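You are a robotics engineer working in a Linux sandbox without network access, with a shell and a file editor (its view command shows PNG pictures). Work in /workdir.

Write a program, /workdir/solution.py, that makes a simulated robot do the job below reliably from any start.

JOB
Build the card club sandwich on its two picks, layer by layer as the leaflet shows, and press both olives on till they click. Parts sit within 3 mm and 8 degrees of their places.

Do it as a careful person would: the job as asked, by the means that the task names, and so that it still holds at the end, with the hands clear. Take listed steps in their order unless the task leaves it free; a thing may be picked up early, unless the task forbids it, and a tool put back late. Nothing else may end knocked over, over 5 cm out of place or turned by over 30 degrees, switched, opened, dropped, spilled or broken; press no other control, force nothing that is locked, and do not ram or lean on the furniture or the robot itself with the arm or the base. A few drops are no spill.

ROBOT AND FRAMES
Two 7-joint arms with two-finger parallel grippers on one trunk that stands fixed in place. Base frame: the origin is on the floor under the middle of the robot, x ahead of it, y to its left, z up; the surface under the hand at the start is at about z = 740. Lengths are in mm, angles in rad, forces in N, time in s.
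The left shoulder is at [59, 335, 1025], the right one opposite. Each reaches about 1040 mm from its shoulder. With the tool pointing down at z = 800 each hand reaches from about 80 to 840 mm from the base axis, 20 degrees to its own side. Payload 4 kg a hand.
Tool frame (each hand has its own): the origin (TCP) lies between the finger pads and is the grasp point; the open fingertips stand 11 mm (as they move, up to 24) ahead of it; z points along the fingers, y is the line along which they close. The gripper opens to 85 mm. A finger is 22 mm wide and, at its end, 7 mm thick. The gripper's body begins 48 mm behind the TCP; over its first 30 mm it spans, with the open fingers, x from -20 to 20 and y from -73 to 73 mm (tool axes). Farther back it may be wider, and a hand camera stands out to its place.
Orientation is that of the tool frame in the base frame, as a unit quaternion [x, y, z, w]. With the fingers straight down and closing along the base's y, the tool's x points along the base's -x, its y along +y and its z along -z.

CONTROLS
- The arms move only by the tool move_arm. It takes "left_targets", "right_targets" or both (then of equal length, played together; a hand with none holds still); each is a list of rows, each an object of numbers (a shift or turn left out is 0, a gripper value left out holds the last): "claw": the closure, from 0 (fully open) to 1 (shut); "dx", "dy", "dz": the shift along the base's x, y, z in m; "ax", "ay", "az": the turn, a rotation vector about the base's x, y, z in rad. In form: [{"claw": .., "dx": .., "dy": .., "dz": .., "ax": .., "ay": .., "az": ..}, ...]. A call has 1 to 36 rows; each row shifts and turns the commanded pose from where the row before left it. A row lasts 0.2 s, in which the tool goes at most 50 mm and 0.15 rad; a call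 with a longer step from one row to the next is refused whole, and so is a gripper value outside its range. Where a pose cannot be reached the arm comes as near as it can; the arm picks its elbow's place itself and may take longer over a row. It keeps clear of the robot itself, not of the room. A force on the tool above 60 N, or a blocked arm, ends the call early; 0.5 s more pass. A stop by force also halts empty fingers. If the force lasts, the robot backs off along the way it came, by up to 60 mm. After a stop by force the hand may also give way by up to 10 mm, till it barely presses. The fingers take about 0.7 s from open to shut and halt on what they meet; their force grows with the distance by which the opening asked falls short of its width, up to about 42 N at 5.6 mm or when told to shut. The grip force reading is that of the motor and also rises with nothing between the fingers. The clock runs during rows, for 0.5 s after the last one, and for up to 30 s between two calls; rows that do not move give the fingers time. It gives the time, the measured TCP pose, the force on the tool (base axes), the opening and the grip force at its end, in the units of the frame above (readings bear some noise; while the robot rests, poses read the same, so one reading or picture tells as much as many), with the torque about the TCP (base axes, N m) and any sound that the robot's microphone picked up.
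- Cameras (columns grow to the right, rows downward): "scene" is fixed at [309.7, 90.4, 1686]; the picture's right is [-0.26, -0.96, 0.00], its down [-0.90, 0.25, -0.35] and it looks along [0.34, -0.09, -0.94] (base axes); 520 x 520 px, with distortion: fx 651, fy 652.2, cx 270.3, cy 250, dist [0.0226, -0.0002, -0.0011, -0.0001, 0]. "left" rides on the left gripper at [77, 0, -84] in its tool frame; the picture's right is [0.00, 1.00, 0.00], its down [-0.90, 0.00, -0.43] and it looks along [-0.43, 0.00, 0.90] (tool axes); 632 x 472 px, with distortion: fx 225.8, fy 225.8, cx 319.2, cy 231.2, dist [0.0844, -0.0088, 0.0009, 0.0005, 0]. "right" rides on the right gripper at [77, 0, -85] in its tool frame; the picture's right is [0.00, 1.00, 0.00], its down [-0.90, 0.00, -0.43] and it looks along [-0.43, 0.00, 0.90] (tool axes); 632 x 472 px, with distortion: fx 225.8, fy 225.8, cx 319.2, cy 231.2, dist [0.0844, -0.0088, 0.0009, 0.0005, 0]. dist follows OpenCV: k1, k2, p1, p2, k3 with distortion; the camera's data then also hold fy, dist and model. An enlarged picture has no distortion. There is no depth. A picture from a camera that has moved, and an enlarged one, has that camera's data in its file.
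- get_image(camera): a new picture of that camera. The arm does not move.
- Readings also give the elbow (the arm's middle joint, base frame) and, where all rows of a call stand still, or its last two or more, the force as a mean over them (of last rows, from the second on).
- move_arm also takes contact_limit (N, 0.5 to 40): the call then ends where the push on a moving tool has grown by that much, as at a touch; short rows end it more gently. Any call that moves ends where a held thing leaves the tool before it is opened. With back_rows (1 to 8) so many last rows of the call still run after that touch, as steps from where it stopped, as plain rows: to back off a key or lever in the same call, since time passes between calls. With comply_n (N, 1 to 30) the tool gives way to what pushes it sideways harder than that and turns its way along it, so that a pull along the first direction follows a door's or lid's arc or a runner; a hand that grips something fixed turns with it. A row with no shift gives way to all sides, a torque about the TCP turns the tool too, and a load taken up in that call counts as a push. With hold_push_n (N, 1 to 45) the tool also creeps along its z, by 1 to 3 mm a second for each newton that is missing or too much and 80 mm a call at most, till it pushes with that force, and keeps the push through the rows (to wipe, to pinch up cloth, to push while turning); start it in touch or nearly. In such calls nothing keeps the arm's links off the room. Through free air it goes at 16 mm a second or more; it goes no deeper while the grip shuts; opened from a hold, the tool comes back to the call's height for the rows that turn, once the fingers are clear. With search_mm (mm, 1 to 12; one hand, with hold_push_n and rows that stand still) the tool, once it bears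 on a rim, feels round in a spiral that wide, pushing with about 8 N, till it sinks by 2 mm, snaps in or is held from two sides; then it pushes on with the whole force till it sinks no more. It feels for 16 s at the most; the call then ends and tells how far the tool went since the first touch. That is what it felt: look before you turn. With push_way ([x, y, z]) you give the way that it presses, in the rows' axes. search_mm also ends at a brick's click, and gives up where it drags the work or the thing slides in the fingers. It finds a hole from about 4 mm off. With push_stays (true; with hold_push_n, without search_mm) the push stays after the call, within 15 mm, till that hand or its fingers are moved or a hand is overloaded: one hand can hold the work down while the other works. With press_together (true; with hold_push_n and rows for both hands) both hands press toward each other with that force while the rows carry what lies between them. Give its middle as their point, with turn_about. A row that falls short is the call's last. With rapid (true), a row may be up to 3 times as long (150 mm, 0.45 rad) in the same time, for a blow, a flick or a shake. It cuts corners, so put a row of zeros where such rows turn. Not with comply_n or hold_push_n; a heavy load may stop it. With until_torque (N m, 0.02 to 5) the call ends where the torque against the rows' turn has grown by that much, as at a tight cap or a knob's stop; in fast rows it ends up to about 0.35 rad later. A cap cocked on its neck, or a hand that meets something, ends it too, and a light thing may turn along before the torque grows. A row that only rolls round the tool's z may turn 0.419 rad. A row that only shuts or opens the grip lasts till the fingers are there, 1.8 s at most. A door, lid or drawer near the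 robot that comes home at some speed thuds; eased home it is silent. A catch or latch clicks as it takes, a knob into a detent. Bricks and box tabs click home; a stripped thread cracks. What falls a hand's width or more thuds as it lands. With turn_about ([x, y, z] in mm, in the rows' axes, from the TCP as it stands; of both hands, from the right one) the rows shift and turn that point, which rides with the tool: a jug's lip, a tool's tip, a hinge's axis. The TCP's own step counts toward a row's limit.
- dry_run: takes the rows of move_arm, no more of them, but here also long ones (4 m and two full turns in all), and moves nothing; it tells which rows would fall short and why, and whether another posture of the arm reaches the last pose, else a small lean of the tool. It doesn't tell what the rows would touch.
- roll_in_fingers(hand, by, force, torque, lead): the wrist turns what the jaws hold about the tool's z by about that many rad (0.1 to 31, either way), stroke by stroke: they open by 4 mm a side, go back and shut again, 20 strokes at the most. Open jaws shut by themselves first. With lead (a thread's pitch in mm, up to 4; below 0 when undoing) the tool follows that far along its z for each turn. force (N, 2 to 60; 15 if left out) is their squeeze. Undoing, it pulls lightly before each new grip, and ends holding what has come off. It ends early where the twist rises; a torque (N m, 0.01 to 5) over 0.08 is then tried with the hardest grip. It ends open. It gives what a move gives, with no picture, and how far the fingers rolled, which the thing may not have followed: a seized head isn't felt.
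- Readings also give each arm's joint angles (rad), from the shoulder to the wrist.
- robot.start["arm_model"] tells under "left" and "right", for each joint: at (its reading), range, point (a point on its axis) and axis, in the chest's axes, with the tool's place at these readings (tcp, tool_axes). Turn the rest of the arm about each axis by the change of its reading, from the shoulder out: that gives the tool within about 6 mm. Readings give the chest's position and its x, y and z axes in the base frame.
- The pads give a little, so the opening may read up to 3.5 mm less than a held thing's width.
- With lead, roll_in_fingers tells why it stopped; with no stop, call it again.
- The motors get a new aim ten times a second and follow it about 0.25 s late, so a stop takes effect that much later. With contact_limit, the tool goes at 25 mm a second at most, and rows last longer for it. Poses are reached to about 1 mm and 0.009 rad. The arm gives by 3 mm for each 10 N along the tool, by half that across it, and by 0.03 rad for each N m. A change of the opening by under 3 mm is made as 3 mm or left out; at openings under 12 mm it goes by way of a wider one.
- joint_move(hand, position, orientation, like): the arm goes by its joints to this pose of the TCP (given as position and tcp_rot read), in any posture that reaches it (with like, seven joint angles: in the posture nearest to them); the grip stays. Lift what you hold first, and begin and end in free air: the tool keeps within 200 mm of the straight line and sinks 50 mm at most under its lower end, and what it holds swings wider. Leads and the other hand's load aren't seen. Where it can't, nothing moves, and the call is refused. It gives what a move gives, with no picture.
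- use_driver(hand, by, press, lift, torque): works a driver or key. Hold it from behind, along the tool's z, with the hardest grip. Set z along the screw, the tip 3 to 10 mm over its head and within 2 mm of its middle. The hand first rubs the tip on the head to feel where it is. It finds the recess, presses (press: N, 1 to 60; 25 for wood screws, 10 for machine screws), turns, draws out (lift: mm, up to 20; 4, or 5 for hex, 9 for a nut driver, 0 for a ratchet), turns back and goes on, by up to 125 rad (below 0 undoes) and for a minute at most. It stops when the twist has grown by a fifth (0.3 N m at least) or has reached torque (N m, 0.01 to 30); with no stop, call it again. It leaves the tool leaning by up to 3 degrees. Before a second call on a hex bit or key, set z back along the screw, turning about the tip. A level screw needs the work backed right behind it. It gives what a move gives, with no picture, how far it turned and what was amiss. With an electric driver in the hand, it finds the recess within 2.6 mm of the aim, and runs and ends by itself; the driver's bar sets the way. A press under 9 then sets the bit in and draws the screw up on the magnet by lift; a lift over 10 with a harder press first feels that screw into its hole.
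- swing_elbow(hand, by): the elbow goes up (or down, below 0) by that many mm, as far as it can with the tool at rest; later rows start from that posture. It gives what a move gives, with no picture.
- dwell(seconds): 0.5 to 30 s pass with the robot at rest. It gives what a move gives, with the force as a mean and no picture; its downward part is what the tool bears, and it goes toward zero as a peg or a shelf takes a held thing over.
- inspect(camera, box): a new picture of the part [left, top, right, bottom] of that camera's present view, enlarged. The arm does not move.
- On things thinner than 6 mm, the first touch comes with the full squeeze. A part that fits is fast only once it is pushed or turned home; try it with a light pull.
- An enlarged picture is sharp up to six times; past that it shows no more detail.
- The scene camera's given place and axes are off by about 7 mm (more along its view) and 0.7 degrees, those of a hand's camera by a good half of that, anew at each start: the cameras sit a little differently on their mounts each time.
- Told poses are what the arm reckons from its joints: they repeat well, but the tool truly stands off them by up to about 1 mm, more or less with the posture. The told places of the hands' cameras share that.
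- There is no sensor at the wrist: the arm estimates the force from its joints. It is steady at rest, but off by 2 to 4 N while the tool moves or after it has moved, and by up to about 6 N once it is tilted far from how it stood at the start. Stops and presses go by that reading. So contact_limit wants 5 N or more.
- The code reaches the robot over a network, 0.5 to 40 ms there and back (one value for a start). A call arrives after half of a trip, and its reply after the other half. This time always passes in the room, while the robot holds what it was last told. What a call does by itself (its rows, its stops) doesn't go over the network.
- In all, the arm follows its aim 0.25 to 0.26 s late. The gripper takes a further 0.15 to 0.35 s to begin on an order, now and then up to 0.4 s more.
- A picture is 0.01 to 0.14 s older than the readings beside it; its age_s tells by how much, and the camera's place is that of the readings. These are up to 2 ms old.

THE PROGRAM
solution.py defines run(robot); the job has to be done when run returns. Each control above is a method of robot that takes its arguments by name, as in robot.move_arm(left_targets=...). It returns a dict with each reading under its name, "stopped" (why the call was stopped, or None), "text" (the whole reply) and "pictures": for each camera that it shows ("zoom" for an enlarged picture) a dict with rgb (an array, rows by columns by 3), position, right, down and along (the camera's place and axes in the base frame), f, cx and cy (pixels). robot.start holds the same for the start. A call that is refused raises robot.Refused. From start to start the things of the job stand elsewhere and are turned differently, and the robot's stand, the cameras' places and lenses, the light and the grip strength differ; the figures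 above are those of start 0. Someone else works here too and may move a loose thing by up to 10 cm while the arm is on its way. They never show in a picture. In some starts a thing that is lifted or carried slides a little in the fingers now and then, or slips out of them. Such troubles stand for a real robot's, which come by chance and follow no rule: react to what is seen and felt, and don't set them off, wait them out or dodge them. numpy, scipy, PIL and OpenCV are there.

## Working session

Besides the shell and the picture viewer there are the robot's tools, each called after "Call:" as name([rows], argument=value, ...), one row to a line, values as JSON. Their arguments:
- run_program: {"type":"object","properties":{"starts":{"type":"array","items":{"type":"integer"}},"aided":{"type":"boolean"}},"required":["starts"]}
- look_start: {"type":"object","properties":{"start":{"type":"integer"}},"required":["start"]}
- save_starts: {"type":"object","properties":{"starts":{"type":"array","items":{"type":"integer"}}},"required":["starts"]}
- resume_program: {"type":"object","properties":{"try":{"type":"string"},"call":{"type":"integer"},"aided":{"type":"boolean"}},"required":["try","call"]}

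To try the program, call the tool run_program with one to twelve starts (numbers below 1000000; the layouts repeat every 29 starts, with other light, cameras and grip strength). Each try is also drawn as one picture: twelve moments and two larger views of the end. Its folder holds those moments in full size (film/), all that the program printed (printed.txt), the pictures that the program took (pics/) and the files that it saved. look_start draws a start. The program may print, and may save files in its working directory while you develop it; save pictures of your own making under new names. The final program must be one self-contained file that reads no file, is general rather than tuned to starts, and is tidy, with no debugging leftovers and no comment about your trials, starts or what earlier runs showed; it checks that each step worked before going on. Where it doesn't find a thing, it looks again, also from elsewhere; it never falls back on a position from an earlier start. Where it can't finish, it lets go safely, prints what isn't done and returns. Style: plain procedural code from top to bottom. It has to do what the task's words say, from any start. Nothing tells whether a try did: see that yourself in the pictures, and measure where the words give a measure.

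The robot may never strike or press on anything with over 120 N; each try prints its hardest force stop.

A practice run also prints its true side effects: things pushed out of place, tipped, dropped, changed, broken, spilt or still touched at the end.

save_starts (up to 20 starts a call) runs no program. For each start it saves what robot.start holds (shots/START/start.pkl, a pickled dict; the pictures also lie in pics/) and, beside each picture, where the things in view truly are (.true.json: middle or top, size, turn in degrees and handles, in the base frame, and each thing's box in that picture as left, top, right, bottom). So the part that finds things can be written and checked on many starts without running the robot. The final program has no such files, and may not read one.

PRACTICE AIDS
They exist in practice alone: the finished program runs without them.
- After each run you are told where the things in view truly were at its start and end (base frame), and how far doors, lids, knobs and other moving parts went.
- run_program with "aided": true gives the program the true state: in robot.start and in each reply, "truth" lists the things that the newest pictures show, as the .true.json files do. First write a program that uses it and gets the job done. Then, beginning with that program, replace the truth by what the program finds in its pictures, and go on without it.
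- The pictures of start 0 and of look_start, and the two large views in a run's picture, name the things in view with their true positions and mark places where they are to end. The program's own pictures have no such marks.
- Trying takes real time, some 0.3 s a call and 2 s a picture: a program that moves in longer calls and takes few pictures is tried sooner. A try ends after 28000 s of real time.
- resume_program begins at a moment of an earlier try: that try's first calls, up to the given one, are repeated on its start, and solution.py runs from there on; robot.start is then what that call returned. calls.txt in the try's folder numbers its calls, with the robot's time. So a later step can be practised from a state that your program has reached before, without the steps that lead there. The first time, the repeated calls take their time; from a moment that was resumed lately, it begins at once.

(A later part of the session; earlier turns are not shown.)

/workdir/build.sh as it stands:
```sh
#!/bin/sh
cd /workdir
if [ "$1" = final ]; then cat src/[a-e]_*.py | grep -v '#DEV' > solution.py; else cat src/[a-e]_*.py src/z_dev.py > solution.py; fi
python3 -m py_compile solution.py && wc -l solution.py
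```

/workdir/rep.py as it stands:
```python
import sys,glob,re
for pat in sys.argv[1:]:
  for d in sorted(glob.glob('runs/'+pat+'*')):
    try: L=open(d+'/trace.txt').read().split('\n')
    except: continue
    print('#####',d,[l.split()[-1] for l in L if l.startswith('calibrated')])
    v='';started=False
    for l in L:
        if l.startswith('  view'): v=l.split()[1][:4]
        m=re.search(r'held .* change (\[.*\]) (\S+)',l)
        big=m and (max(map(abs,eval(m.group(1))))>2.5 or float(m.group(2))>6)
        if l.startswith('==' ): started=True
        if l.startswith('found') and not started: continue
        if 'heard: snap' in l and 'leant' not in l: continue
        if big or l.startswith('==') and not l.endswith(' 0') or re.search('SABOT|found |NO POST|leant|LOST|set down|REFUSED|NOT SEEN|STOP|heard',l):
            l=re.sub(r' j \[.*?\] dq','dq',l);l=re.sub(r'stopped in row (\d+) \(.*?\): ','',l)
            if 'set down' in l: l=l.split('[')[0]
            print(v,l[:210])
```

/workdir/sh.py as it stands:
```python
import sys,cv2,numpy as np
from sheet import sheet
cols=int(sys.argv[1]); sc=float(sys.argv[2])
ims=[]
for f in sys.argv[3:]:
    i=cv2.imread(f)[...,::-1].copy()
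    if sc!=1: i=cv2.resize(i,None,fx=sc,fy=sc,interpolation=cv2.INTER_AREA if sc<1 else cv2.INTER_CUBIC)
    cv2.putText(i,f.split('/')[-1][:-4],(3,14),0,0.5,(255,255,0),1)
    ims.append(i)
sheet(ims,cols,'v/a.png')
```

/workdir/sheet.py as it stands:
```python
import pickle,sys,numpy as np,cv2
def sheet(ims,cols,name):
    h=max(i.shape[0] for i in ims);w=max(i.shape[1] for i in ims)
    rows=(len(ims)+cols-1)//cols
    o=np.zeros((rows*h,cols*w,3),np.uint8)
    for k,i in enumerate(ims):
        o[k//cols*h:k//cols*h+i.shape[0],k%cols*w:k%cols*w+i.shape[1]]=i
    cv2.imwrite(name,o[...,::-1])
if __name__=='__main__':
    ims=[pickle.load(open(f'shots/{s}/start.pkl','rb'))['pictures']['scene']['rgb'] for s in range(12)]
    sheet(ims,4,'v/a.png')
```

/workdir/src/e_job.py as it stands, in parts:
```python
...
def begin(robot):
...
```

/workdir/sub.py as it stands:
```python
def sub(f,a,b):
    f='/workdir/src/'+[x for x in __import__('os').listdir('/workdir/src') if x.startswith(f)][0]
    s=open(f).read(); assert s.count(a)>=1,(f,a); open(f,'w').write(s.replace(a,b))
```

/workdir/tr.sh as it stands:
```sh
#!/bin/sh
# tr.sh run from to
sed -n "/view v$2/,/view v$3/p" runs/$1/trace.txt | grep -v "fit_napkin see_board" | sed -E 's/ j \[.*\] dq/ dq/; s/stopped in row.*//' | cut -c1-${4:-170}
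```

```bash
cd /workdir && python3 - <<'E'
from sub import sub
sub('e_', """def begin(robot):
""", """def begin(robot):
    \"\"\"Notes the cameras' data; till the tray is seen, the hands keep clear of a leaflet straight ahead.\"\"\"
""")
E
./build.sh && python3 -c "
import random
random.seed(7)
s=random.sample(range(100,999999),60);print([(a,a%29) for a in s])"
```

```text
1361 solution.py
[(339663, 15), (994008, 4), (158276, 23), (414102, 11), (682654, 23), (50731, 10), (76054, 16), (861268, 26), (562013, 22), (98802, 28), (383552, 27), (611197, 22), (60916, 16), (953993, 9), (532184, 5), (225227, 13), (39417, 6), (90222, 3), (454810, 3), (438585, 18), (73348, 7), (252453, 8), (95219, 12), (577914, 2), (445240, 3), (62081, 21), (867117, 17), (593021, 0), (129915, 24), (993573, 4), (234183, 8), (661359, 14), (658011, 1), (611416, 9), (993844, 14), (64967, 7), (605236, 6), (614084, 9), (416049, 15), (52098, 14), (231921, 8), (48945, 22), (583805, 6), (900269, 22), (139743, 21), (303777, 2), (439599, 17), (151362, 11), (567050, 13), (123614, 16), (598746, 12), (323566, 13), (587572, 3), (855870, 22), (715231, 4), (189605, 3), (108161, 20), (609951, 23), (599051, 27), (670049, 4)]
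```

Call:
run_program(starts=[339663,994008,158276,414102,50731,76054,861268,562013,98802,383552,953993,532184])

```text
start 339663: the program ran to its end; ended at 456 s after 264 calls; force stops 0; side effects: none; picture: runs/023_start339663/film.png
truly, at the start (base frame, mm): sandwich board with two picks middle [695.0, 5.0, 788.0], turned -91.0 degrees; card lettuce leaf middle [751.0, -245.0, 755.0], turned -83.0 degrees; card tomato round middle [652.0, 156.0, 756.0], turned -103.0 degrees; card onion round middle [648.0, -144.0, 755.0], turned -76.0 degrees; pale card toast middle [759.0, 255.0, 757.0], turned -97.0 degrees; thick card ham middle [646.0, -244.0, 755.0], turned -81.0 degrees; thick card cheese middle [757.0, 155.0, 755.0], turned -105.0 degrees; seeded card toast middle [654.0, 256.0, 757.0], turned -86.0 degrees; wooden olive middle [792.0, -99.0, 754.0], turned 73.0 degrees; wooden olive middle [713.0, -164.0, 754.0], turned -178.0 degrees; sandwich project tray middle [695.0, 5.0, 748.0], turned -91.0 degrees
truly, at the end (base frame, mm): sandwich board with two picks middle [695.0, 5.0, 788.0], turned -90.0 degrees; card lettuce leaf middle [696.0, 6.0, 774.0], turned -91.0 degrees; card tomato round middle [695.0, 5.0, 780.0], turned -89.0 degrees; card onion round middle [695.0, 5.0, 785.0], turned -90.0 degrees; pale card toast middle [696.0, 5.0, 792.0], turned -90.0 degrees; thick card ham middle [696.0, 5.0, 799.0], turned -90.0 degrees; thick card cheese middle [696.0, 6.0, 804.0], turned -90.0 degrees; seeded card toast middle [695.0, 5.0, 811.0], turned -90.0 degrees; wooden olive middle [695.0, -9.0, 830.0], turned -92.0 degrees; wooden olive middle [696.0, 19.0, 830.0], turned -73.0 degrees
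The sandwich is built and both olives have clicked.

start 994008: the program ran to its end; ended at 476 s after 273 calls; force stops 0; side effects: none; picture: runs/023_start994008/film.png
truly, at the start (base frame, mm): sandwich board with two picks middle [663.0, -146.0, 788.0], turned 132.0 degrees; card lettuce leaf middle [705.0, -390.0, 755.0], turned -82.0 degrees; card tomato round middle [600.0, 10.0, 756.0], turned -102.0 degrees; card onion round middle [600.0, -290.0, 755.0], turned -75.0 degrees; pale card toast middle [705.0, 110.0, 757.0], turned -96.0 degrees; thick card ham middle [600.0, -390.0, 755.0], turned -80.0 degrees; thick card cheese middle [705.0, 10.0, 755.0], turned -104.0 degrees; seeded card toast middle [600.0, 110.0, 757.0], turned -85.0 degrees; wooden olive middle [726.0, -306.0, 754.0], turned 0.0 degrees; wooden olive middle [765.0, -324.0, 754.0], turned 135.0 degrees; sandwich project tray middle [645.0, -140.0, 748.0], turned -90.0 degrees
truly, at the end (base frame, mm): sandwich board with two picks middle [664.0, -146.0, 788.0], turned 132.0 degrees; card lettuce leaf middle [664.0, -146.0, 774.0], turned -48.0 degrees; card tomato round middle [665.0, -146.0, 780.0], turned -47.0 degrees; card onion round middle [664.0, -145.0, 785.0], turned -47.0 degrees; pale card toast middle [664.0, -146.0, 792.0], turned -47.0 degrees; thick card ham middle [665.0, -146.0, 799.0], turned -47.0 degrees; thick card cheese middle [664.0, -146.0, 804.0], turned -46.0 degrees; seeded card toast middle [664.0, -146.0, 811.0], turned -48.0 degrees; wooden olive middle [655.0, -136.0, 830.0], turned 131.0 degrees; wooden olive middle [674.0, -156.0, 830.0], turned -56.0 degrees
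The sandwich is built and both olives have clicked.

start 158276: the program ran to its end; ended at 431 s after 260 calls; force stops 0; side effects: none; picture: runs/023_start158276/film.png
truly, at the start (base frame, mm): sandwich board with two picks middle [630.0, -121.0, 788.0], turned -15.0 degrees; card lettuce leaf middle [705.0, -390.0, 755.0], turned -82.0 degrees; card tomato round middle [600.0, 10.0, 756.0], turned -102.0 degrees; card onion round middle [600.0, -290.0, 755.0], turned -75.0 degrees; pale card toast middle [705.0, 110.0, 757.0], turned -96.0 degrees; thick card ham middle [600.0, -390.0, 755.0], turned -80.0 degrees; thick card cheese middle [705.0, 10.0, 755.0], turned -104.0 degrees; seeded card toast middle [600.0, 110.0, 757.0], turned -85.0 degrees; wooden olive middle [674.0, -301.0, 754.0], turned -115.0 degrees; wooden olive middle [729.0, -317.0, 754.0], turned -18.0 degrees; sandwich project tray middle [645.0, -140.0, 748.0], turned -90.0 degrees
truly, at the end (base frame, mm): sandwich board with two picks middle [631.0, -121.0, 788.0], turned -15.0 degrees; card lettuce leaf middle [630.0, -121.0, 774.0], turned -15.0 degrees; card tomato round middle [630.0, -121.0, 780.0], turned -15.0 degrees; card onion round middle [631.0, -121.0, 785.0], turned -15.0 degrees; pale card toast middle [630.0, -121.0, 792.0], turned -14.0 degrees; thick card ham middle [631.0, -121.0, 799.0], turned -16.0 degrees; thick card cheese middle [630.0, -121.0, 804.0], turned 164.0 degrees; seeded card toast middle [631.0, -121.0, 811.0], turned -16.0 degrees; wooden olive middle [617.0, -117.0, 830.0], turned 148.0 degrees; wooden olive middle [644.0, -125.0, 830.0], turned -95.0 degrees
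The sandwich is built and both olives have clicked.

start 414102: the program ran to its end; ended at 494 s after 286 calls; force stops 0; side effects: none; picture: runs/023_start414102/film.png
truly, at the start (base frame, mm): sandwich board with two picks middle [693.0, -9.0, 788.0], turned -90.0 degrees; card lettuce leaf middle [753.0, -259.0, 755.0], turned -82.0 degrees; card tomato round middle [648.0, 141.0, 756.0], turned -102.0 degrees; card onion round middle [648.0, -159.0, 755.0], turned -75.0 degrees; pale card toast middle [753.0, 241.0, 757.0], turned -96.0 degrees; thick card ham middle [648.0, -259.0, 755.0], turned -80.0 degrees; thick card cheese middle [753.0, 141.0, 755.0], turned -104.0 degrees; seeded card toast middle [648.0, 241.0, 757.0], turned -85.0 degrees; wooden olive middle [804.0, -144.0, 754.0], turned 7.0 degrees; wooden olive middle [722.0, -178.0, 754.0], turned 112.0 degrees; sandwich project tray middle [693.0, -9.0, 748.0], turned -90.0 degrees
truly, at the end (base frame, mm): sandwich board with two picks middle [694.0, -9.0, 788.0], turned -90.0 degrees; card lettuce leaf middle [694.0, -9.0, 774.0], turned -90.0 degrees; card tomato round middle [694.0, -10.0, 780.0], turned -90.0 degrees; card onion round middle [694.0, -9.0, 785.0], turned -89.0 degrees; pale card toast middle [694.0, -9.0, 792.0], turned -89.0 degrees; thick card ham middle [694.0, -9.0, 799.0], turned -90.0 degrees; thick card cheese middle [694.0, -9.0, 804.0], turned -90.0 degrees; seeded card toast middle [694.0, -9.0, 811.0], turned -90.0 degrees; wooden olive middle [694.0, 5.0, 830.0], turned -107.0 degrees; wooden olive middle [694.0, -23.0, 830.0], turned -104.0 degrees
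The sandwich is built and both olives have clicked.

start 50731: the program ran to its end; ended at 450 s after 260 calls; force stops 0; side effects: none; picture: runs/023_start50731/film.png
truly, at the start (base frame, mm): sandwich board with two picks middle [653.0, -15.0, 788.0], turned -13.0 degrees; card lettuce leaf middle [711.0, -284.0, 755.0], turned -81.0 degrees; card tomato round middle [599.0, 114.0, 756.0], turned -101.0 degrees; card onion round middle [604.0, -186.0, 755.0], turned -74.0 degrees; pale card toast middle [702.0, 216.0, 757.0], turned -95.0 degrees; thick card ham middle [606.0, -286.0, 755.0], turned -79.0 degrees; thick card cheese middle [704.0, 116.0, 755.0], turned -103.0 degrees; seeded card toast middle [597.0, 214.0, 757.0], turned -84.0 degrees; wooden olive middle [723.0, -133.0, 754.0], turned -83.0 degrees; wooden olive middle [747.0, -184.0, 754.0], turned 147.0 degrees; sandwich project tray middle [646.0, -35.0, 748.0], turned -89.0 degrees
truly, at the end (base frame, mm): sandwich board with two picks middle [654.0, -16.0, 788.0], turned -13.0 degrees; card lettuce leaf middle [653.0, -16.0, 774.0], turned -12.0 degrees; card tomato round middle [654.0, -16.0, 780.0], turned 166.0 degrees; card onion round middle [654.0, -16.0, 785.0], turned -14.0 degrees; pale card toast middle [654.0, -16.0, 792.0], turned -13.0 degrees; thick card ham middle [654.0, -16.0, 799.0], turned -13.0 degrees; thick card cheese middle [654.0, -16.0, 804.0], turned -13.0 degrees; seeded card toast middle [654.0, -16.0, 811.0], turned 168.0 degrees; wooden olive middle [640.0, -13.0, 830.0], turned 159.0 degrees; wooden olive middle [668.0, -19.0, 830.0], turned -69.0 degrees
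The sandwich is built and both olives have clicked.

start 76054: the program ran to its end; ended at 443 s after 263 calls; force stops 0; side effects: none; picture: runs/023_start76054/film.png
truly, at the start (base frame, mm): sandwich board with two picks middle [627.0, -18.0, 788.0], turned 6.0 degrees; card lettuce leaf middle [705.0, -240.0, 755.0], turned -82.0 degrees; card tomato round middle [600.0, 160.0, 756.0], turned -102.0 degrees; card onion round middle [600.0, -140.0, 755.0], turned -75.0 degrees; pale card toast middle [705.0, 260.0, 757.0], turned -96.0 degrees; thick card ham middle [600.0, -240.0, 755.0], turned -80.0 degrees; thick card cheese middle [705.0, 160.0, 755.0], turned -104.0 degrees; seeded card toast middle [600.0, 260.0, 757.0], turned -85.0 degrees; wooden olive middle [742.0, -135.0, 754.0], turned 101.0 degrees; wooden olive middle [710.0, -170.0, 757.0], turned 90.0 degrees; sandwich project tray middle [645.0, 10.0, 748.0], turned -90.0 degrees
truly, at the end (base frame, mm): sandwich board with two picks middle [625.0, -18.0, 788.0], turned 6.0 degrees; card lettuce leaf middle [626.0, -18.0, 774.0], turned 6.0 degrees; card tomato round middle [625.0, -18.0, 780.0], turned -174.0 degrees; card onion round middle [625.0, -18.0, 785.0], turned 6.0 degrees; pale card toast middle [626.0, -18.0, 792.0], turned -174.0 degrees; thick card ham middle [625.0, -18.0, 799.0], turned 6.0 degrees; thick card cheese middle [625.0, -18.0, 804.0], turned -174.0 degrees; seeded card toast middle [625.0, -18.0, 811.0], turned 6.0 degrees; wooden olive middle [639.0, -17.0, 830.0], turned -176.0 degrees; wooden olive middle [612.0, -20.0, 830.0], turned 104.0 degrees
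The sandwich is built and both olives have clicked.

start 861268: the program ran to its end; ended at 469 s after 273 calls; force stops 0; side effects: none; picture: runs/023_start861268/film.png
truly, at the start (base frame, mm): sandwich board with two picks middle [645.0, -140.0, 788.0], turned -90.0 degrees; card lettuce leaf middle [705.0, -390.0, 755.0], turned -82.0 degrees; card tomato round middle [600.0, 10.0, 756.0], turned -102.0 degrees; card onion round middle [600.0, -290.0, 755.0], turned -75.0 degrees; pale card toast middle [705.0, 110.0, 757.0], turned -96.0 degrees; thick card ham middle [600.0, -390.0, 755.0], turned -80.0 degrees; thick card cheese middle [705.0, 10.0, 755.0], turned -104.0 degrees; seeded card toast middle [600.0, 110.0, 757.0], turned -85.0 degrees; wooden olive middle [759.0, -159.0, 754.0], turned 97.0 degrees; wooden olive middle [739.0, -274.0, 754.0], turned -77.0 degrees; sandwich project tray middle [645.0, -140.0, 748.0], turned -90.0 degrees; club sandwich leaflet middle [916.0, -176.0, 873.0], turned -94.0 degrees
truly, at the end (base frame, mm): sandwich board with two picks middle [646.0, -139.0, 788.0], turned -89.0 degrees; card lettuce leaf middle [646.0, -139.0, 774.0], turned -89.0 degrees; card tomato round middle [646.0, -139.0, 780.0], turned -89.0 degrees; card onion round middle [646.0, -139.0, 785.0], turned -90.0 degrees; pale card toast middle [646.0, -139.0, 792.0], turned -90.0 degrees; thick card ham middle [646.0, -139.0, 799.0], turned -90.0 degrees; thick card cheese middle [646.0, -139.0, 804.0], turned -88.0 degrees; seeded card toast middle [646.0, -139.0, 811.0], turned -88.0 degrees; wooden olive middle [646.0, -125.0, 830.0], turned -90.0 degrees; wooden olive middle [646.0, -153.0,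 830.0], turned -72.0 degrees
The sandwich is built and both olives have clicked.

start 562013: the program ran to its end; ended at 467 s after 274 calls; force stops 0; side effects: none; picture: runs/023_start562013/film.png
truly, at the start (base frame, mm): sandwich board with two picks middle [648.0, -65.0, 788.0], turned -89.0 degrees; card lettuce leaf middle [711.0, -315.0, 755.0], turned -81.0 degrees; card tomato round middle [601.0, 84.0, 756.0], turned -101.0 degrees; card onion round middle [605.0, -216.0, 755.0], turned -74.0 degrees; pale card toast middle [705.0, 185.0, 757.0], turned -95.0 degrees; thick card ham middle [606.0, -316.0, 755.0], turned -79.0 degrees; thick card cheese middle [706.0, 85.0, 755.0], turned -103.0 degrees; seeded card toast middle [600.0, 184.0, 757.0], turned -84.0 degrees; wooden olive middle [706.0, -169.0, 754.0], turned 83.0 degrees; wooden olive middle [689.0, -228.0, 754.0], turned -69.0 degrees; sandwich project tray middle [648.0, -65.0, 748.0], turned -89.0 degrees
truly, at the end (base frame, mm): sandwich board with two picks middle [649.0, -64.0, 788.0], turned -90.0 degrees; card lettuce leaf middle [650.0, -64.0, 774.0], turned -88.0 degrees; card tomato round middle [650.0, -64.0, 780.0], turned -89.0 degrees; card onion round middle [650.0, -64.0, 785.0], turned -89.0 degrees; pale card toast middle [649.0, -64.0, 792.0], turned -89.0 degrees; thick card ham middle [650.0, -64.0, 799.0], turned -90.0 degrees; thick card cheese middle [650.0, -64.0, 804.0], turned -91.0 degrees; seeded card toast middle [649.0, -64.0, 811.0], turned -90.0 degrees; wooden olive middle [650.0, -78.0, 830.0], turned -105.0 degrees; wooden olive middle [649.0, -50.0, 830.0], turned -72.0 degrees
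The sandwich is built and both olives have clicked.

start 98802: the program ran to its end; ended at 500 s after 283 calls; force stops 0; side effects: none; picture: runs/023_start98802/film.png
truly, at the start (base frame, mm): sandwich board with two picks middle [645.0, -40.0, 788.0], turned -90.0 degrees; card lettuce leaf middle [705.0, -290.0, 755.0], turned -82.0 degrees; card tomato round middle [600.0, 110.0, 756.0], turned -102.0 degrees; card onion round middle [600.0, -190.0, 755.0], turned -75.0 degrees; pale card toast middle [705.0, 210.0, 757.0], turned -96.0 degrees; thick card ham middle [600.0, -290.0, 755.0], turned -80.0 degrees; thick card cheese middle [705.0, 110.0, 755.0], turned -104.0 degrees; seeded card toast middle [600.0, 210.0, 757.0], turned -85.0 degrees; wooden olive middle [673.0, -162.0, 754.0], turned -117.0 degrees; wooden olive middle [801.0, -193.0, 749.0], turned -97.0 degrees; sandwich project tray middle [645.0, -40.0, 748.0], turned -90.0 degrees
truly, at the end (base frame, mm): sandwich board with two picks middle [648.0, -40.0, 788.0], turned -91.0 degrees; card lettuce leaf middle [648.0, -40.0, 774.0], turned -90.0 degrees; card tomato round middle [648.0, -40.0, 780.0], turned -90.0 degrees; card onion round middle [648.0, -40.0, 785.0], turned -90.0 degrees; pale card toast middle [649.0, -40.0, 792.0], turned -90.0 degrees; thick card ham middle [648.0, -40.0, 799.0], turned -90.0 degrees; thick card cheese middle [649.0, -40.0, 804.0], turned -91.0 degrees; seeded card toast middle [649.0, -40.0, 811.0], turned -91.0 degrees; wooden olive middle [648.0, -26.0, 830.0], turned 151.0 degrees; wooden olive middle [648.0, -54.0, 830.0], turned -57.0 degrees
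The sandwich is built and both olives have clicked.

start 383552: the program ran to its end; ended at 461 s after 262 calls; force stops 0; side effects: none; picture: runs/023_start383552/film.png
truly, at the start (base frame, mm): sandwich board with two picks middle [648.0, -160.0, 788.0], turned 164.0 degrees; card lettuce leaf middle [705.0, -390.0, 755.0], turned -82.0 degrees; card tomato round middle [600.0, 10.0, 756.0], turned -102.0 degrees; card onion round middle [600.0, -290.0, 755.0], turned -75.0 degrees; pale card toast middle [705.0, 110.0, 757.0], turned -96.0 degrees; thick card ham middle [600.0, -390.0, 755.0], turned -80.0 degrees; thick card cheese middle [705.0, 10.0, 755.0], turned -104.0 degrees; seeded card toast middle [600.0, 110.0, 757.0], turned -85.0 degrees; wooden olive middle [761.0, -216.0, 754.0], turned 171.0 degrees; wooden olive middle [746.0, -328.0, 754.0], turned 150.0 degrees; sandwich project tray middle [645.0, -140.0, 748.0], turned -90.0 degrees
truly, at the end (base frame, mm): sandwich board with two picks middle [650.0, -161.0, 788.0], turned 164.0 degrees; card lettuce leaf middle [649.0, -161.0, 774.0], turned -16.0 degrees; card tomato round middle [650.0, -161.0, 780.0], turned 164.0 degrees; card onion round middle [650.0, -161.0, 785.0], turned -16.0 degrees; pale card toast middle [650.0, -161.0, 792.0], turned -15.0 degrees; thick card ham middle [650.0, -161.0, 799.0], turned -16.0 degrees; thick card cheese middle [650.0, -161.0, 804.0], turned 166.0 degrees; seeded card toast middle [650.0, -160.0, 811.0], turned 166.0 degrees; wooden olive middle [663.0, -165.0, 830.0], turned -96.0 degrees; wooden olive middle [636.0, -157.0, 830.0], turned 162.0 degrees
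The sandwich is built and both olives have clicked.

start 953993: the program ran to its end; ended at 497 s after 277 calls; force stops 0; side effects: none; picture: runs/023_start953993/film.png
truly, at the start (base frame, mm): sandwich board with two picks middle [674.0, 5.0, 788.0], turned 77.0 degrees; card lettuce leaf middle [705.0, -240.0, 755.0], turned -82.0 degrees; card tomato round middle [600.0, 160.0, 756.0], turned -102.0 degrees; card onion round middle [600.0, -140.0, 755.0], turned -75.0 degrees; pale card toast middle [705.0, 260.0, 757.0], turned -96.0 degrees; thick card ham middle [600.0, -240.0, 755.0], turned -80.0 degrees; thick card cheese middle [705.0, 160.0, 755.0], turned -104.0 degrees; seeded card toast middle [600.0, 260.0, 757.0], turned -85.0 degrees; wooden olive middle [803.0, -77.0, 749.0], turned 75.0 degrees; wooden olive middle [710.0, -170.0, 757.0], turned 90.0 degrees; sandwich project tray middle [645.0, 10.0, 748.0], turned -90.0 degrees
truly, at the end (base frame, mm): sandwich board with two picks middle [676.0, 5.0, 788.0], turned 77.0 degrees; card lettuce leaf middle [676.0, 4.0, 774.0], turned -103.0 degrees; card tomato round middle [676.0, 5.0, 780.0], turned -103.0 degrees; card onion round middle [676.0, 5.0, 785.0], turned -103.0 degrees; pale card toast middle [676.0, 5.0, 792.0], turned -103.0 degrees; thick card ham middle [677.0, 5.0, 799.0], turned -103.0 degrees; thick card cheese middle [676.0, 4.0, 804.0], turned -103.0 degrees; seeded card toast middle [676.0, 6.0, 811.0], turned -103.0 degrees; wooden olive middle [673.0, -9.0, 830.0], turned -142.0 degrees; wooden olive middle [679.0, 19.0, 830.0], turned 124.0 degrees
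The sandwich is built and both olives have clicked.

start 532184: the program ran to its end; ended at 482 s after 288 calls; force stops 0; side effects: none; picture: runs/023_start532184/film.png
truly, at the start (base frame, mm): sandwich board with two picks middle [645.0, 10.0, 788.0], turned -90.0 degrees; card lettuce leaf middle [705.0, -240.0, 755.0], turned -82.0 degrees; card tomato round middle [600.0, 160.0, 756.0], turned -102.0 degrees; card onion round middle [600.0, -140.0, 755.0], turned -75.0 degrees; pale card toast middle [705.0, 260.0, 757.0], turned -96.0 degrees; thick card ham middle [600.0, -240.0, 755.0], turned -80.0 degrees; thick card cheese middle [705.0, 160.0, 755.0], turned -104.0 degrees; seeded card toast middle [600.0, 260.0, 757.0], turned -85.0 degrees; wooden olive middle [799.0, -36.0, 749.0], turned 95.0 degrees; wooden olive middle [802.0, -183.0, 749.0], turned 135.0 degrees; sandwich project tray middle [645.0, 10.0, 748.0], turned -90.0 degrees
truly, at the end (base frame, mm): sandwich board with two picks middle [646.0, 11.0, 788.0], turned -90.0 degrees; card lettuce leaf middle [646.0, 11.0, 774.0], turned -90.0 degrees; card tomato round middle [646.0, 11.0, 780.0], turned -90.0 degrees; card onion round middle [646.0, 11.0, 785.0], turned -90.0 degrees; pale card toast middle [646.0, 11.0, 792.0], turned -90.0 degrees; thick card ham middle [646.0, 11.0, 799.0], turned -91.0 degrees; thick card cheese middle [646.0, 11.0, 804.0], turned -90.0 degrees; seeded card toast middle [646.0, 11.0, 811.0], turned -90.0 degrees; wooden olive middle [646.0, 25.0, 830.0], turned -107.0 degrees; wooden olive middle [646.0, -3.0, 830.0], turned -60.0 degrees
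The sandwich is built and both olives have clicked.
```

```bash
cd /workdir; python3 rep.py 023 2>&1 | cut -c1-220 | head -90; grep -n "fit_board\|board_stayed\|^==" runs/023_start98802/trace.txt | grep -v "fit_napkin see_board" | cut -c1-150 | tail -50
```

```text
##### runs/023_start158276 ['0.54', '0.31']
##### runs/023_start339663 ['0.45', '0.35']
##### runs/023_start383552 ['0.43', '0.42']
##### runs/023_start414102 ['0.25', '0.93']
v069 set down first olive 
v069 == first olive 1
v077 == second olive 1
v080 found second olive [753.9, -220.8, 753.9] yaw 20.5 z [-0.35, 0.94, -0.0]
##### runs/023_start50731 ['0.44', '0.38']
##### runs/023_start532184 ['0.27', '0.33']
v069 set down first olive 
v069 == first olive 1
v078   held second olive [-6.3, -1.1, 17.6] yaw 127.9 z [0.86, 0.02, -0.51] change [-11.47, -1.13, 0.18] 46.44
v080   held second olive [-5.9, 0.7, 21.5] yaw 140.2 z [0.57, -0.05, -0.82] change [0.35, 1.87, 3.84] 24.84
v081   held second olive [-2.0, 0.1, 17.6] yaw 142.0 z [0.48, -0.05, -0.88] change [4.27, 1.18, -0.02] 31.01
v083   held second olive [-9.2, -0.4, 17.9] yaw 127.4 z [0.87, 0.01, -0.49] change [-7.19, -0.49, 0.31] 31.95
##### runs/023_start562013 ['0.4', '0.3']
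v069 set down first olive 
v069 == first olive 1
##### runs/023_start76054 ['0.31', '0.64']
##### runs/023_start861268 ['0.48', '0.42']
v071 set down first olive 
v071 == first olive 1
##### runs/023_start953993 ['0.37', '0.17']
v069 set down first olive 
v069 == first olive 1
##### runs/023_start98802 ['1.04', '0.43']
v076 set down second olive 
v076 == second olive 1
v078 REFUSED right [669.71, -120.11, 886.45] [0.11, 0.99, -0.0, 0.89, -0.51, 1.36, 1.88] [-0.26, 0.99, -1.0, 1.25, -2.25, -1.06, -0.31] it found no way there; nothing moved
##### runs/023_start994008 ['0.35', '0.64']
v069   held first olive [3.9, -0.6, 14.6] yaw 87.0 z [-1.0, -0.03, -0.07] change [2.67, -0.56, -1.25] 46.71
v069 set down first olive 
v069 == first olive 1
7:    fit fit_napkin fit_board [650.0, -35.6, 768.5] yaw -89.4 z [0.0, -0.0, 1.0] moved [-0.02, -0.03, 0.18] hit 173 / 173
10:    fit fit_napkin fit_board [648.4, -36.8, 766.6] yaw -89.5 z [-0.0, -0.0, 1.0] moved [0.01, 0.01, -0.04] hit 177 / 177
15:    fit fit_napkin fit_board [640.9, -37.9, 762.9] yaw -89.5 z [0.01, 0.0, 1.0] moved [-0.0, 0.0, 0.01] hit 158 / 158
20:    fit fit_napkin fit_board [647.1, -36.2, 766.3] yaw -89.5 z [-0.0, -0.0, 1.0] moved [-0.0, 0.0, 0.01] hit 179 / 179
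25:    fit fit_napkin fit_board [647.2, -38.4, 765.8] yaw -89.7 z [-0.0, -0.01, 1.0] moved [-0.0, 0.01, -0.01] hit 164 / 164
33:    fit fit_napkin fit_board [647.2, -34.4, 765.0] yaw -89.3 z [-0.0, 0.0, 1.0] moved [-0.0, 0.0, 0.01] hit 158 / 159
38:    fit fit_napkin fit_board [646.2, -42.3, 764.4] yaw -89.6 z [-0.0, 0.01, 1.0] moved [-0.01, -0.01, 0.02] hit 165 / 165
45:    fit fit_napkin fit_board [644.1, -42.2, 760.7] yaw -89.8 z [0.0, -0.0, 1.0] moved [0.02, -0.03, -0.11] hit 174 / 174
48:    fit fit_napkin fit_board [643.5, -42.5, 760.5] yaw -89.8 z [0.0, 0.0, 1.0] moved [0.0, 0.0, 0.0] hit 178 / 178
53:    fit fit_napkin fit_board [645.7, -34.7, 761.0] yaw -89.8 z [-0.0, 0.0, 1.0] moved [0.01, -0.0, -0.02] hit 159 / 159
58:    fit fit_napkin fit_board [642.0, -40.9, 761.1] yaw -89.8 z [0.01, -0.0, 1.0] moved [0.0, -0.0, -0.0] hit 179 / 179
63:    fit fit_napkin fit_board [643.2, -40.2, 759.1] yaw -89.8 z [0.0, -0.0, 1.0] moved [0.01, 0.01, -0.03] hit 157 / 157
70:    fit fit_napkin fit_board [641.0, -41.2, 762.9] yaw -89.9 z [0.0, -0.0, 1.0] moved [0.01, 0.01, 0.02] hit 164 / 164
76:    fit fit_napkin fit_board [649.0, -42.2, 763.2] yaw -89.9 z [0.0, 0.0, 1.0] moved [0.0, -0.0, -0.0] hit 163 / 163
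82:    fit fit_napkin fit_board [645.9, -38.8, 762.4] yaw -90.0 z [0.0, 0.0, 1.0] moved [0.0, -0.01, -0.01] hit 165 / 165
122:    fit fit_napkin fit_board [642.9, -37.7, 761.7] yaw -88.8 z [-0.0, 0.0, 1.0] moved [-0.0, -0.0, 0.0] hit 165 / 165
145:== lettuce 0
166:    fit fit_napkin fit_board [646.2, -38.9, 762.5] yaw -88.9 z [-0.0, 0.0, 1.0] moved [-0.0, -0.01, -0.01] hit 150 / 150
172:    fit fit_napkin fit_board [645.4, -38.6, 762.5] yaw -88.9 z [-0.0, 0.0, 1.0] moved [-0.84, 0.24, 0.01] hit 95 / 95
184:== tomato 0
206:    fit fit_napkin fit_board [645.7, -38.9, 763.8] yaw -89.9 z [-0.0, -0.0, 1.0] moved [0.0, 0.0, 0.01] hit 156 / 156
212:    fit fit_napkin fit_board [645.3, -39.0, 763.3] yaw -89.9 z [-0.0, -0.0, 1.0] moved [-0.4, -0.19, -0.51] hit 102 / 102
224:== onion 0
246:    fit fit_napkin fit_board [646.1, -38.5, 762.5] yaw -89.1 z [-0.0, -0.0, 1.0] moved [-0.0, 0.0, -0.01] hit 155 / 155
252:    fit fit_napkin fit_board [646.1, -39.0, 762.5] yaw -89.1 z [-0.0, -0.0, 1.0] moved [-0.02, -0.47, -0.09] hit 103 / 103
264:== pale toast 0
286:    fit fit_napkin fit_board [647.2, -39.1, 762.9] yaw -90.1 z [-0.0, -0.0, 1.0] moved [0.0, 0.0, -0.01] hit 132 / 132
292:    fit fit_napkin fit_board [647.6, -38.5, 763.4] yaw -90.1 z [-0.0, -0.0, 1.0] moved [0.33, 0.54, 0.5] hit 87 / 87
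304:== ham 0
326:    fit fit_napkin fit_board [647.3, -38.3, 762.7] yaw -89.0 z [-0.0, -0.0, 1.0] moved [-0.0, -0.0, -0.01] hit 113 / 113
332:    fit fit_napkin fit_board [647.2, -38.7, 762.7] yaw -89.0 z [-0.0, -0.0, 1.0] moved [-0.1, -0.4, -0.04] hit 85 / 85
344:== cheese 0
366:    fit fit_napkin fit_board [648.0, -38.8, 762.9] yaw -90.1 z [-0.0, -0.0, 1.0] moved [0.0, 0.0, -0.0] hit 112 / 112
372:    fit fit_napkin fit_board [648.1, -38.7, 764.0] yaw -90.1 z [-0.0, -0.0, 1.0] moved [0.18, 0.06, 1.1] hit 87 / 87
384:== seeded toast 0
405:    fit fit_napkin fit_board [648.5, -39.3, 765.1] yaw -90.2 z [-0.0, 0.0, 1.0] moved [0.0, 0.0, 0.01] hit 103 / 103
411:    fit fit_napkin fit_board [647.6, -38.5, 763.5] yaw -90.2 z [-0.0, -0.0, 1.0] moved [-0.88, 0.74, -1.64] hit 83 / 83
423:== first olive 0
446:    fit fit_napkin fit_board [648.3, -37.6, 762.8] yaw -89.1 z [0.0, 0.0, 1.0] moved [0.0, -0.0, -0.01] hit 109 / 109
453:    fit board_stayed thread [648.1, -38.1, 762.9] yaw -89.1 z [0.0, -0.0, 1.0] moved [-0.25, -0.53, 0.11] hit 37 / 39
468:    fit fit_napkin fit_board [649.3, -39.4, 762.8] yaw -89.5 z [-0.0, 0.0, 1.0] moved [0.0, -0.0, -0.02] hit 106 / 106
476:== second olive 0
500:== second olive 1
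528:    fit fit_napkin fit_board [648.7, -38.7, 761.9] yaw -89.5 z [-0.0, -0.0, 1.0] moved [0.0, 0.0, 0.01] hit 103 / 103
536:    fit board_stayed thread [648.4, -39.0, 761.8] yaw -89.5 z [-0.0, -0.0, 1.0] moved [-0.25, -0.28, -0.06] hit 37 / 38
550:    fit fit_napkin fit_board [649.3, -39.6, 762.5] yaw -89.4 z [0.0, 0.0, 1.0] moved [-0.0, 0.01, -0.02] hit 99 / 99
```

```bash
cd /workdir && ./tr.sh 023_start532184 076 088 200; python3 sh.py 3 0.7 runs/023_start532184/v07[789]*.jpg runs/023_start532184/v08[0-5]*.jpg
```

```text
  view v076_press
    fit fit_olive see_threaded [645.9, 24.1, 831.7] yaw 0.0 z [-0.01, -0.01, 1.0] moved [-0.79, -0.07, 0.74] hit 95 / 96
    threaded first olive 0.99 [-0.79, -0.07, 0.74] 0.88
  t=416.4 move r [646.7, 24.2, 878.8] err [-0.0, 0.1, 0.6] F [-2.1, 1.1, -3.3] gap 0.0 29.9   
  t=417.9 move r [646.7, 24.2, 869.8] err [0.8, 0.1, -0.6] F [-0.7, 0.8, -0.2] gap 0.0 29.8   
  t=421.5 move r [646.7, 24.2, 830.4] err [1.4, 0.3, 35.4] F [-1.3, 0.4, 0.2] gap 0.0 30.6  STOP 
  t=423.2 move r [646.7, 24.2, 894.8] err [-0.5, 0.1, -0.6] F [-1.3, 0.6, -3.0] gap 0.0 29.5   
== second olive 0
  grasp second olive 106.22 right [803.0, -184.0, 766.5] yaw -178.4 z [0.26, 0.01, -0.97] 23.76
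  t=424.7 claw r [646.2, 24.2, 894.0] err [0.0, 0.0, 0.0] F [-0.3, 0.1, -2.1] gap 36.7 0.1   
  t=426.9 cross r [718.8, -85.4, 883.5] err [0.1, -0.3, -0.3] F [0.9, 2.0, -2.2] gap 36.7 0.1 dq 0.03  
  t=428.8 cross r [794.8, -184.3, 884.6] err [0.1, 0.2, 0.6] F [0.1, 2.0, -3.0] gap 36.7 0.0 dq 0.05  
  t=433.0 move r [794.8, -184.3, 797.4] err [-0.2, 0.2, -1.1] F [-0.8, 0.6, 0.4] gap 36.7 0.0   
  view v077_take
    fit fit_olive match_olive [800.9, -184.2, 750.8] yaw 44.7 z [-0.75, 0.66, 0.07] moved [-1.94, -0.13, 1.52] hit 69 / 70
    fit fit_olive match_olive [800.7, -184.2, 751.0] yaw 44.1 z [-0.75, 0.66, 0.08] moved [-0.21, -0.01, 0.16] hit 66 / 68
    olive 983 0.97
  grasp second olive 105.3 right [803.0, -184.1, 766.5] yaw -176.5 z [0.26, 0.02, -0.97] 23.76
  t=434.6 move r [798.4, -184.3, 783.8] err [0.5, -0.5, -0.1] F [-0.6, 0.9, 0.6] gap 36.7 0.0   
  t=436.1 move r [803.0, -184.1, 766.5] err [-0.1, 0.2, 0.0] F [-0.1, 0.1, -0.5] gap 36.7 0.1   
  t=437.2 claw r [803.0, -183.9, 767.2] err [0.0, 0.0, 0.0] F [0.2, 0.0, -0.8] gap 18.0 40.5   
  t=439.1 move r [803.0, -183.9, 886.0] err [-0.8, 0.7, -0.7] F [-0.2, 0.6, -1.4] gap 18.0 40.9   
  view v078_measure_grip
    fit fit_olive see_held_olive [801.6, -183.4, 867.0] yaw 49.6 z [-0.75, 0.66, -0.01] moved [-0.04, -0.27, -0.08] hit 28 / 50
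    fit fit_olive match_olive [808.3, -183.3, 871.8] yaw 65.2 z [-0.93, -0.08, 0.37] moved [2.25, -0.78, -0.6] hit 17 / 76
    fit fit_olive match_olive [812.9, -183.5, 869.9] yaw 70.7 z [-0.96, -0.04, 0.27] moved [4.6, -0.2, -1.88] hit 76 / 82
    olive 352 0.93
  held second olive [-6.3, -1.1, 17.6] yaw 127.9 z [0.86, 0.02, -0.51] change [-11.47, -1.13, 0.18] 46.44
  seat second olive 3.56 [14.0, 0.0, 68.3] yaw 45.0 z [0.0, 0.0, 1.0]
  t=442.5 cross r [698.9, -114.5, 887.5] err [0.2, -0.0, -0.4] F [-0.6, 1.9, -2.5] gap 17.6 41.1 dq 0.08  
  t=445.0 cross r [660.8, -72.8, 886.5] err [0.1, -0.3, -0.1] F [-0.8, 0.1, -1.2] gap 17.6 40.8 dq 0.05  
  view v079_thread
    fit fit_napkin fit_board [646.5, 10.2, 762.3] yaw -90.4 z [-0.0, 0.0, 1.0] moved [-0.0, -0.0, 0.0] hit 102 / 103
  t=447.6 cross r [649.6, -15.4, 881.9] err [0.1, -0.2, 0.3] F [-2.4, 0.6, -0.4] gap 17.6 41.2 dq 0.01  
  t=448.9 move r [649.6, -15.4, 866.7] err [-0.2, 0.3, -0.4] F [-1.0, 0.7, -0.4] gap 17.6 41.1   
  view v080_measure_grip
    fit fit_olive see_held_olive [646.3, -4.1, 851.9] yaw -45.3 z [0.05, 0.05, 1.0] moved [0.01, -0.64, -0.03] hit 46 / 81
    fit fit_olive match_olive [647.4, -0.3, 852.1] yaw -42.6 z [0.03, -0.42, 0.91] moved [-0.06, 0.14, -0.93] hit 34 / 80
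    fit fit_olive match_olive [647.4, 0.3, 850.3] yaw -42.7 z [0.02, -0.42, 0.91] moved [0.03, 0.65, -1.78] hit 54 / 84
    olive 698 0.64
  held second olive [-5.9, 0.7, 21.5] yaw 140.2 z [0.57, -0.05, -0.82] change [0.35, 1.87, 3.84] 24.84
    fit board_stayed thread [646.1, 10.7, 762.4] yaw -90.4 z [-0.0, 0.0, 1.0] moved [-0.43, 0.44, 0.05] hit 15 / 35
  t=450.5 move r [649.6, -15.4, 874.7] err [0.3, 0.2, 0.1] F [-3.2, 0.9, -2.6] gap 17.6 40.8   
  view v081_measure_grip
    fit fit_olive see_held_olive [646.9, -4.8, 861.1] yaw -45.1 z [-0.01, 0.08, 1.0] moved [0.18, -1.19, 0.67] hit 38 / 78
    fit fit_olive match_olive [647.3, -1.2, 863.6] yaw -41.6 z [0.04, -0.48, 0.88] moved [0.11, -0.26, 2.13] hit 30 / 79
    fit fit_olive match_olive [647.4, -1.2, 864.2] yaw -41.1 z [0.03, -0.52, 0.86] moved [0.15, -0.04, 0.6] hit 48 / 77
    olive 763 0.62
  held second olive [-2.0, 0.1, 17.6] yaw 142.0 z [0.48, -0.05, -0.88] change [4.27, 1.18, -0.02] 31.01
  seat second olive 1.73 [14.0, 0.0, 68.3] yaw 45.0 z [0.0, 0.0, 1.0]
  t=451.9 move r [649.9, -15.2, 881.9] err [-0.5, 0.0, 0.4] F [-2.7, 0.6, -2.7] gap 17.6 40.6   
  t=454.3 cross r [669.2, -71.4, 887.0] err [-0.4, 0.7, 0.4] F [-2.7, 2.1, -2.7] gap 17.6 40.4 dq 0.03  
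  view v082_thread
    fit fit_napkin fit_board [646.6, 10.1, 762.5] yaw -90.4 z [-0.0, -0.0, 1.0] moved [-0.0, 0.0, -0.0] hit 105 / 105
  t=455.4 cross r [648.6, -10.4, 887.0] err [0.6, -0.1, -0.3] F [-1.6, 0.1, -1.5] gap 17.6 40.9 dq 0.01  
  t=456.8 move r [648.6, -10.4, 868.8] err [-0.4, 0.3, -0.0] F [-1.9, 2.3, 3.0] gap 17.6 40.4   
  view v083_measure_grip
    fit fit_olive see_held_olive [646.2, -3.8, 852.9] yaw -45.7 z [0.01, 0.04, 1.0] moved [-0.08, -0.1, 0.47] hit 43 / 77
    fit fit_olive match_olive [646.6, -9.7, 849.8] yaw -41.2 z [-0.03, 0.53, 0.85] moved [0.01, -1.23, -3.33] hit 71 / 77
    fit fit_olive match_olive [646.7, -9.9, 848.7] yaw -41.0 z [-0.04, 0.53, 0.85] moved [0.04, -0.21, -1.09] hit 79 / 80
    olive 620 0.99
  held second olive [-9.2, -0.4, 17.9] yaw 127.4 z [0.87, 0.01, -0.49] change [-7.19, -0.49, 0.31] 31.95
    fit board_stayed thread [646.6, 10.1, 762.5] yaw -90.4 z [0.0, 0.0, 1.0] moved [0.0, 0.0, 0.0] hit 0 / 0
  t=459.1 move r [648.9, -14.7, 861.8] err [-0.2, -0.4, 0.8] F [-2.4, 1.6, 0.1] gap 17.6 41.0   
  t=460.9 move r [648.9, -14.7, 852.8] err [-0.3, 0.1, -1.0] F [-2.7, 0.7, 1.0] gap 17.6 40.8   
  view v084_slide_on
    fit fit_olive see_threaded [646.6, -4.0, 835.2] yaw -45.0 z [-0.0, 0.0, 1.0] moved [0.51, -0.16, 0.24] hit 79 / 80
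    threaded second olive 0.99 [0.51, -0.16, 0.24] 0.5
  t=461.9 move r [648.9, -14.7, 849.6] err [-0.5, -0.1, 0.1] F [-2.3, 1.0, -1.1] gap 17.6 40.7   
  t=463.0 claw r [648.4, -14.8, 849.7] err [0.0, 0.0, 0.0] F [-2.3, 1.1, -1.3] gap 26.5 0.1   
  t=464.1 move r [648.4, -14.8, 881.6] err [0.6, 0.4, -0.2] F [-1.5, 1.4, -0.2] gap 26.5 0.1   
  t=465.2 claw r [649.0, -14.4, 881.4] err [0.0, 0.0, 0.0] F [-1.5, 1.3, -0.1] gap 0.0 33.3   
  t=467.2 cross r [626.8, -3.8, 886.2] err [0.2, 0.0, 0.1] F [-2.6, 1.6, -1.5] gap 0.0 33.0 dq 0.07  
  t=469.1 cross r [655.8, -4.5, 901.5] err [0.5, -0.5, -0.1] F [-1.1, -0.1, -3.8] gap 0.0 33.1 dq 0.03  
  view v085_press
    fit fit_napkin fit_board [646.4, 10.4, 762.3] yaw -90.4 z [-0.0, -0.0, 1.0] moved [0.0, -0.0, -0.0] hit 106 / 106
  view v086_press
    fit fit_olive see_threaded [646.1, -2.7, 831.7] yaw -0.0 z [-0.01, -0.01, 1.0] moved [-0.15, 0.87, 1.09] hit 96 / 96
    threaded second olive 1.0 [-0.15, 0.87, 1.09] 0.62
  t=471.0 move r [646.3, -3.6, 878.4] err [-0.2, 0.7, -0.0] F [0.8, 0.0, 1.0] gap 0.0 33.0   
  t=472.6 move r [646.3, -3.6, 869.4] err [0.1, -0.3, -0.2] F [0.1, 1.7, 0.9] gap 0.0 32.9   
  t=475.9 move r [646.3, -3.6, 830.0] err [-0.4, 0.3, 35.9] F [-0.2, 0.2, 1.7] gap 0.0 31.0  STOP 
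  t=477.7 move r [646.3, -3.6, 894.4] err [-0.3, -0.9, -0.5] F [0.0, 0.9, -2.7] gap 0.0 32.1   
  t=481.9 cross r [430.0, -470.0, 1000.0] err [-0.3, 0.2, -0.3] F [0.9, 1.2, -1.8] gap 0.0 33.2 dq 0.03  
```

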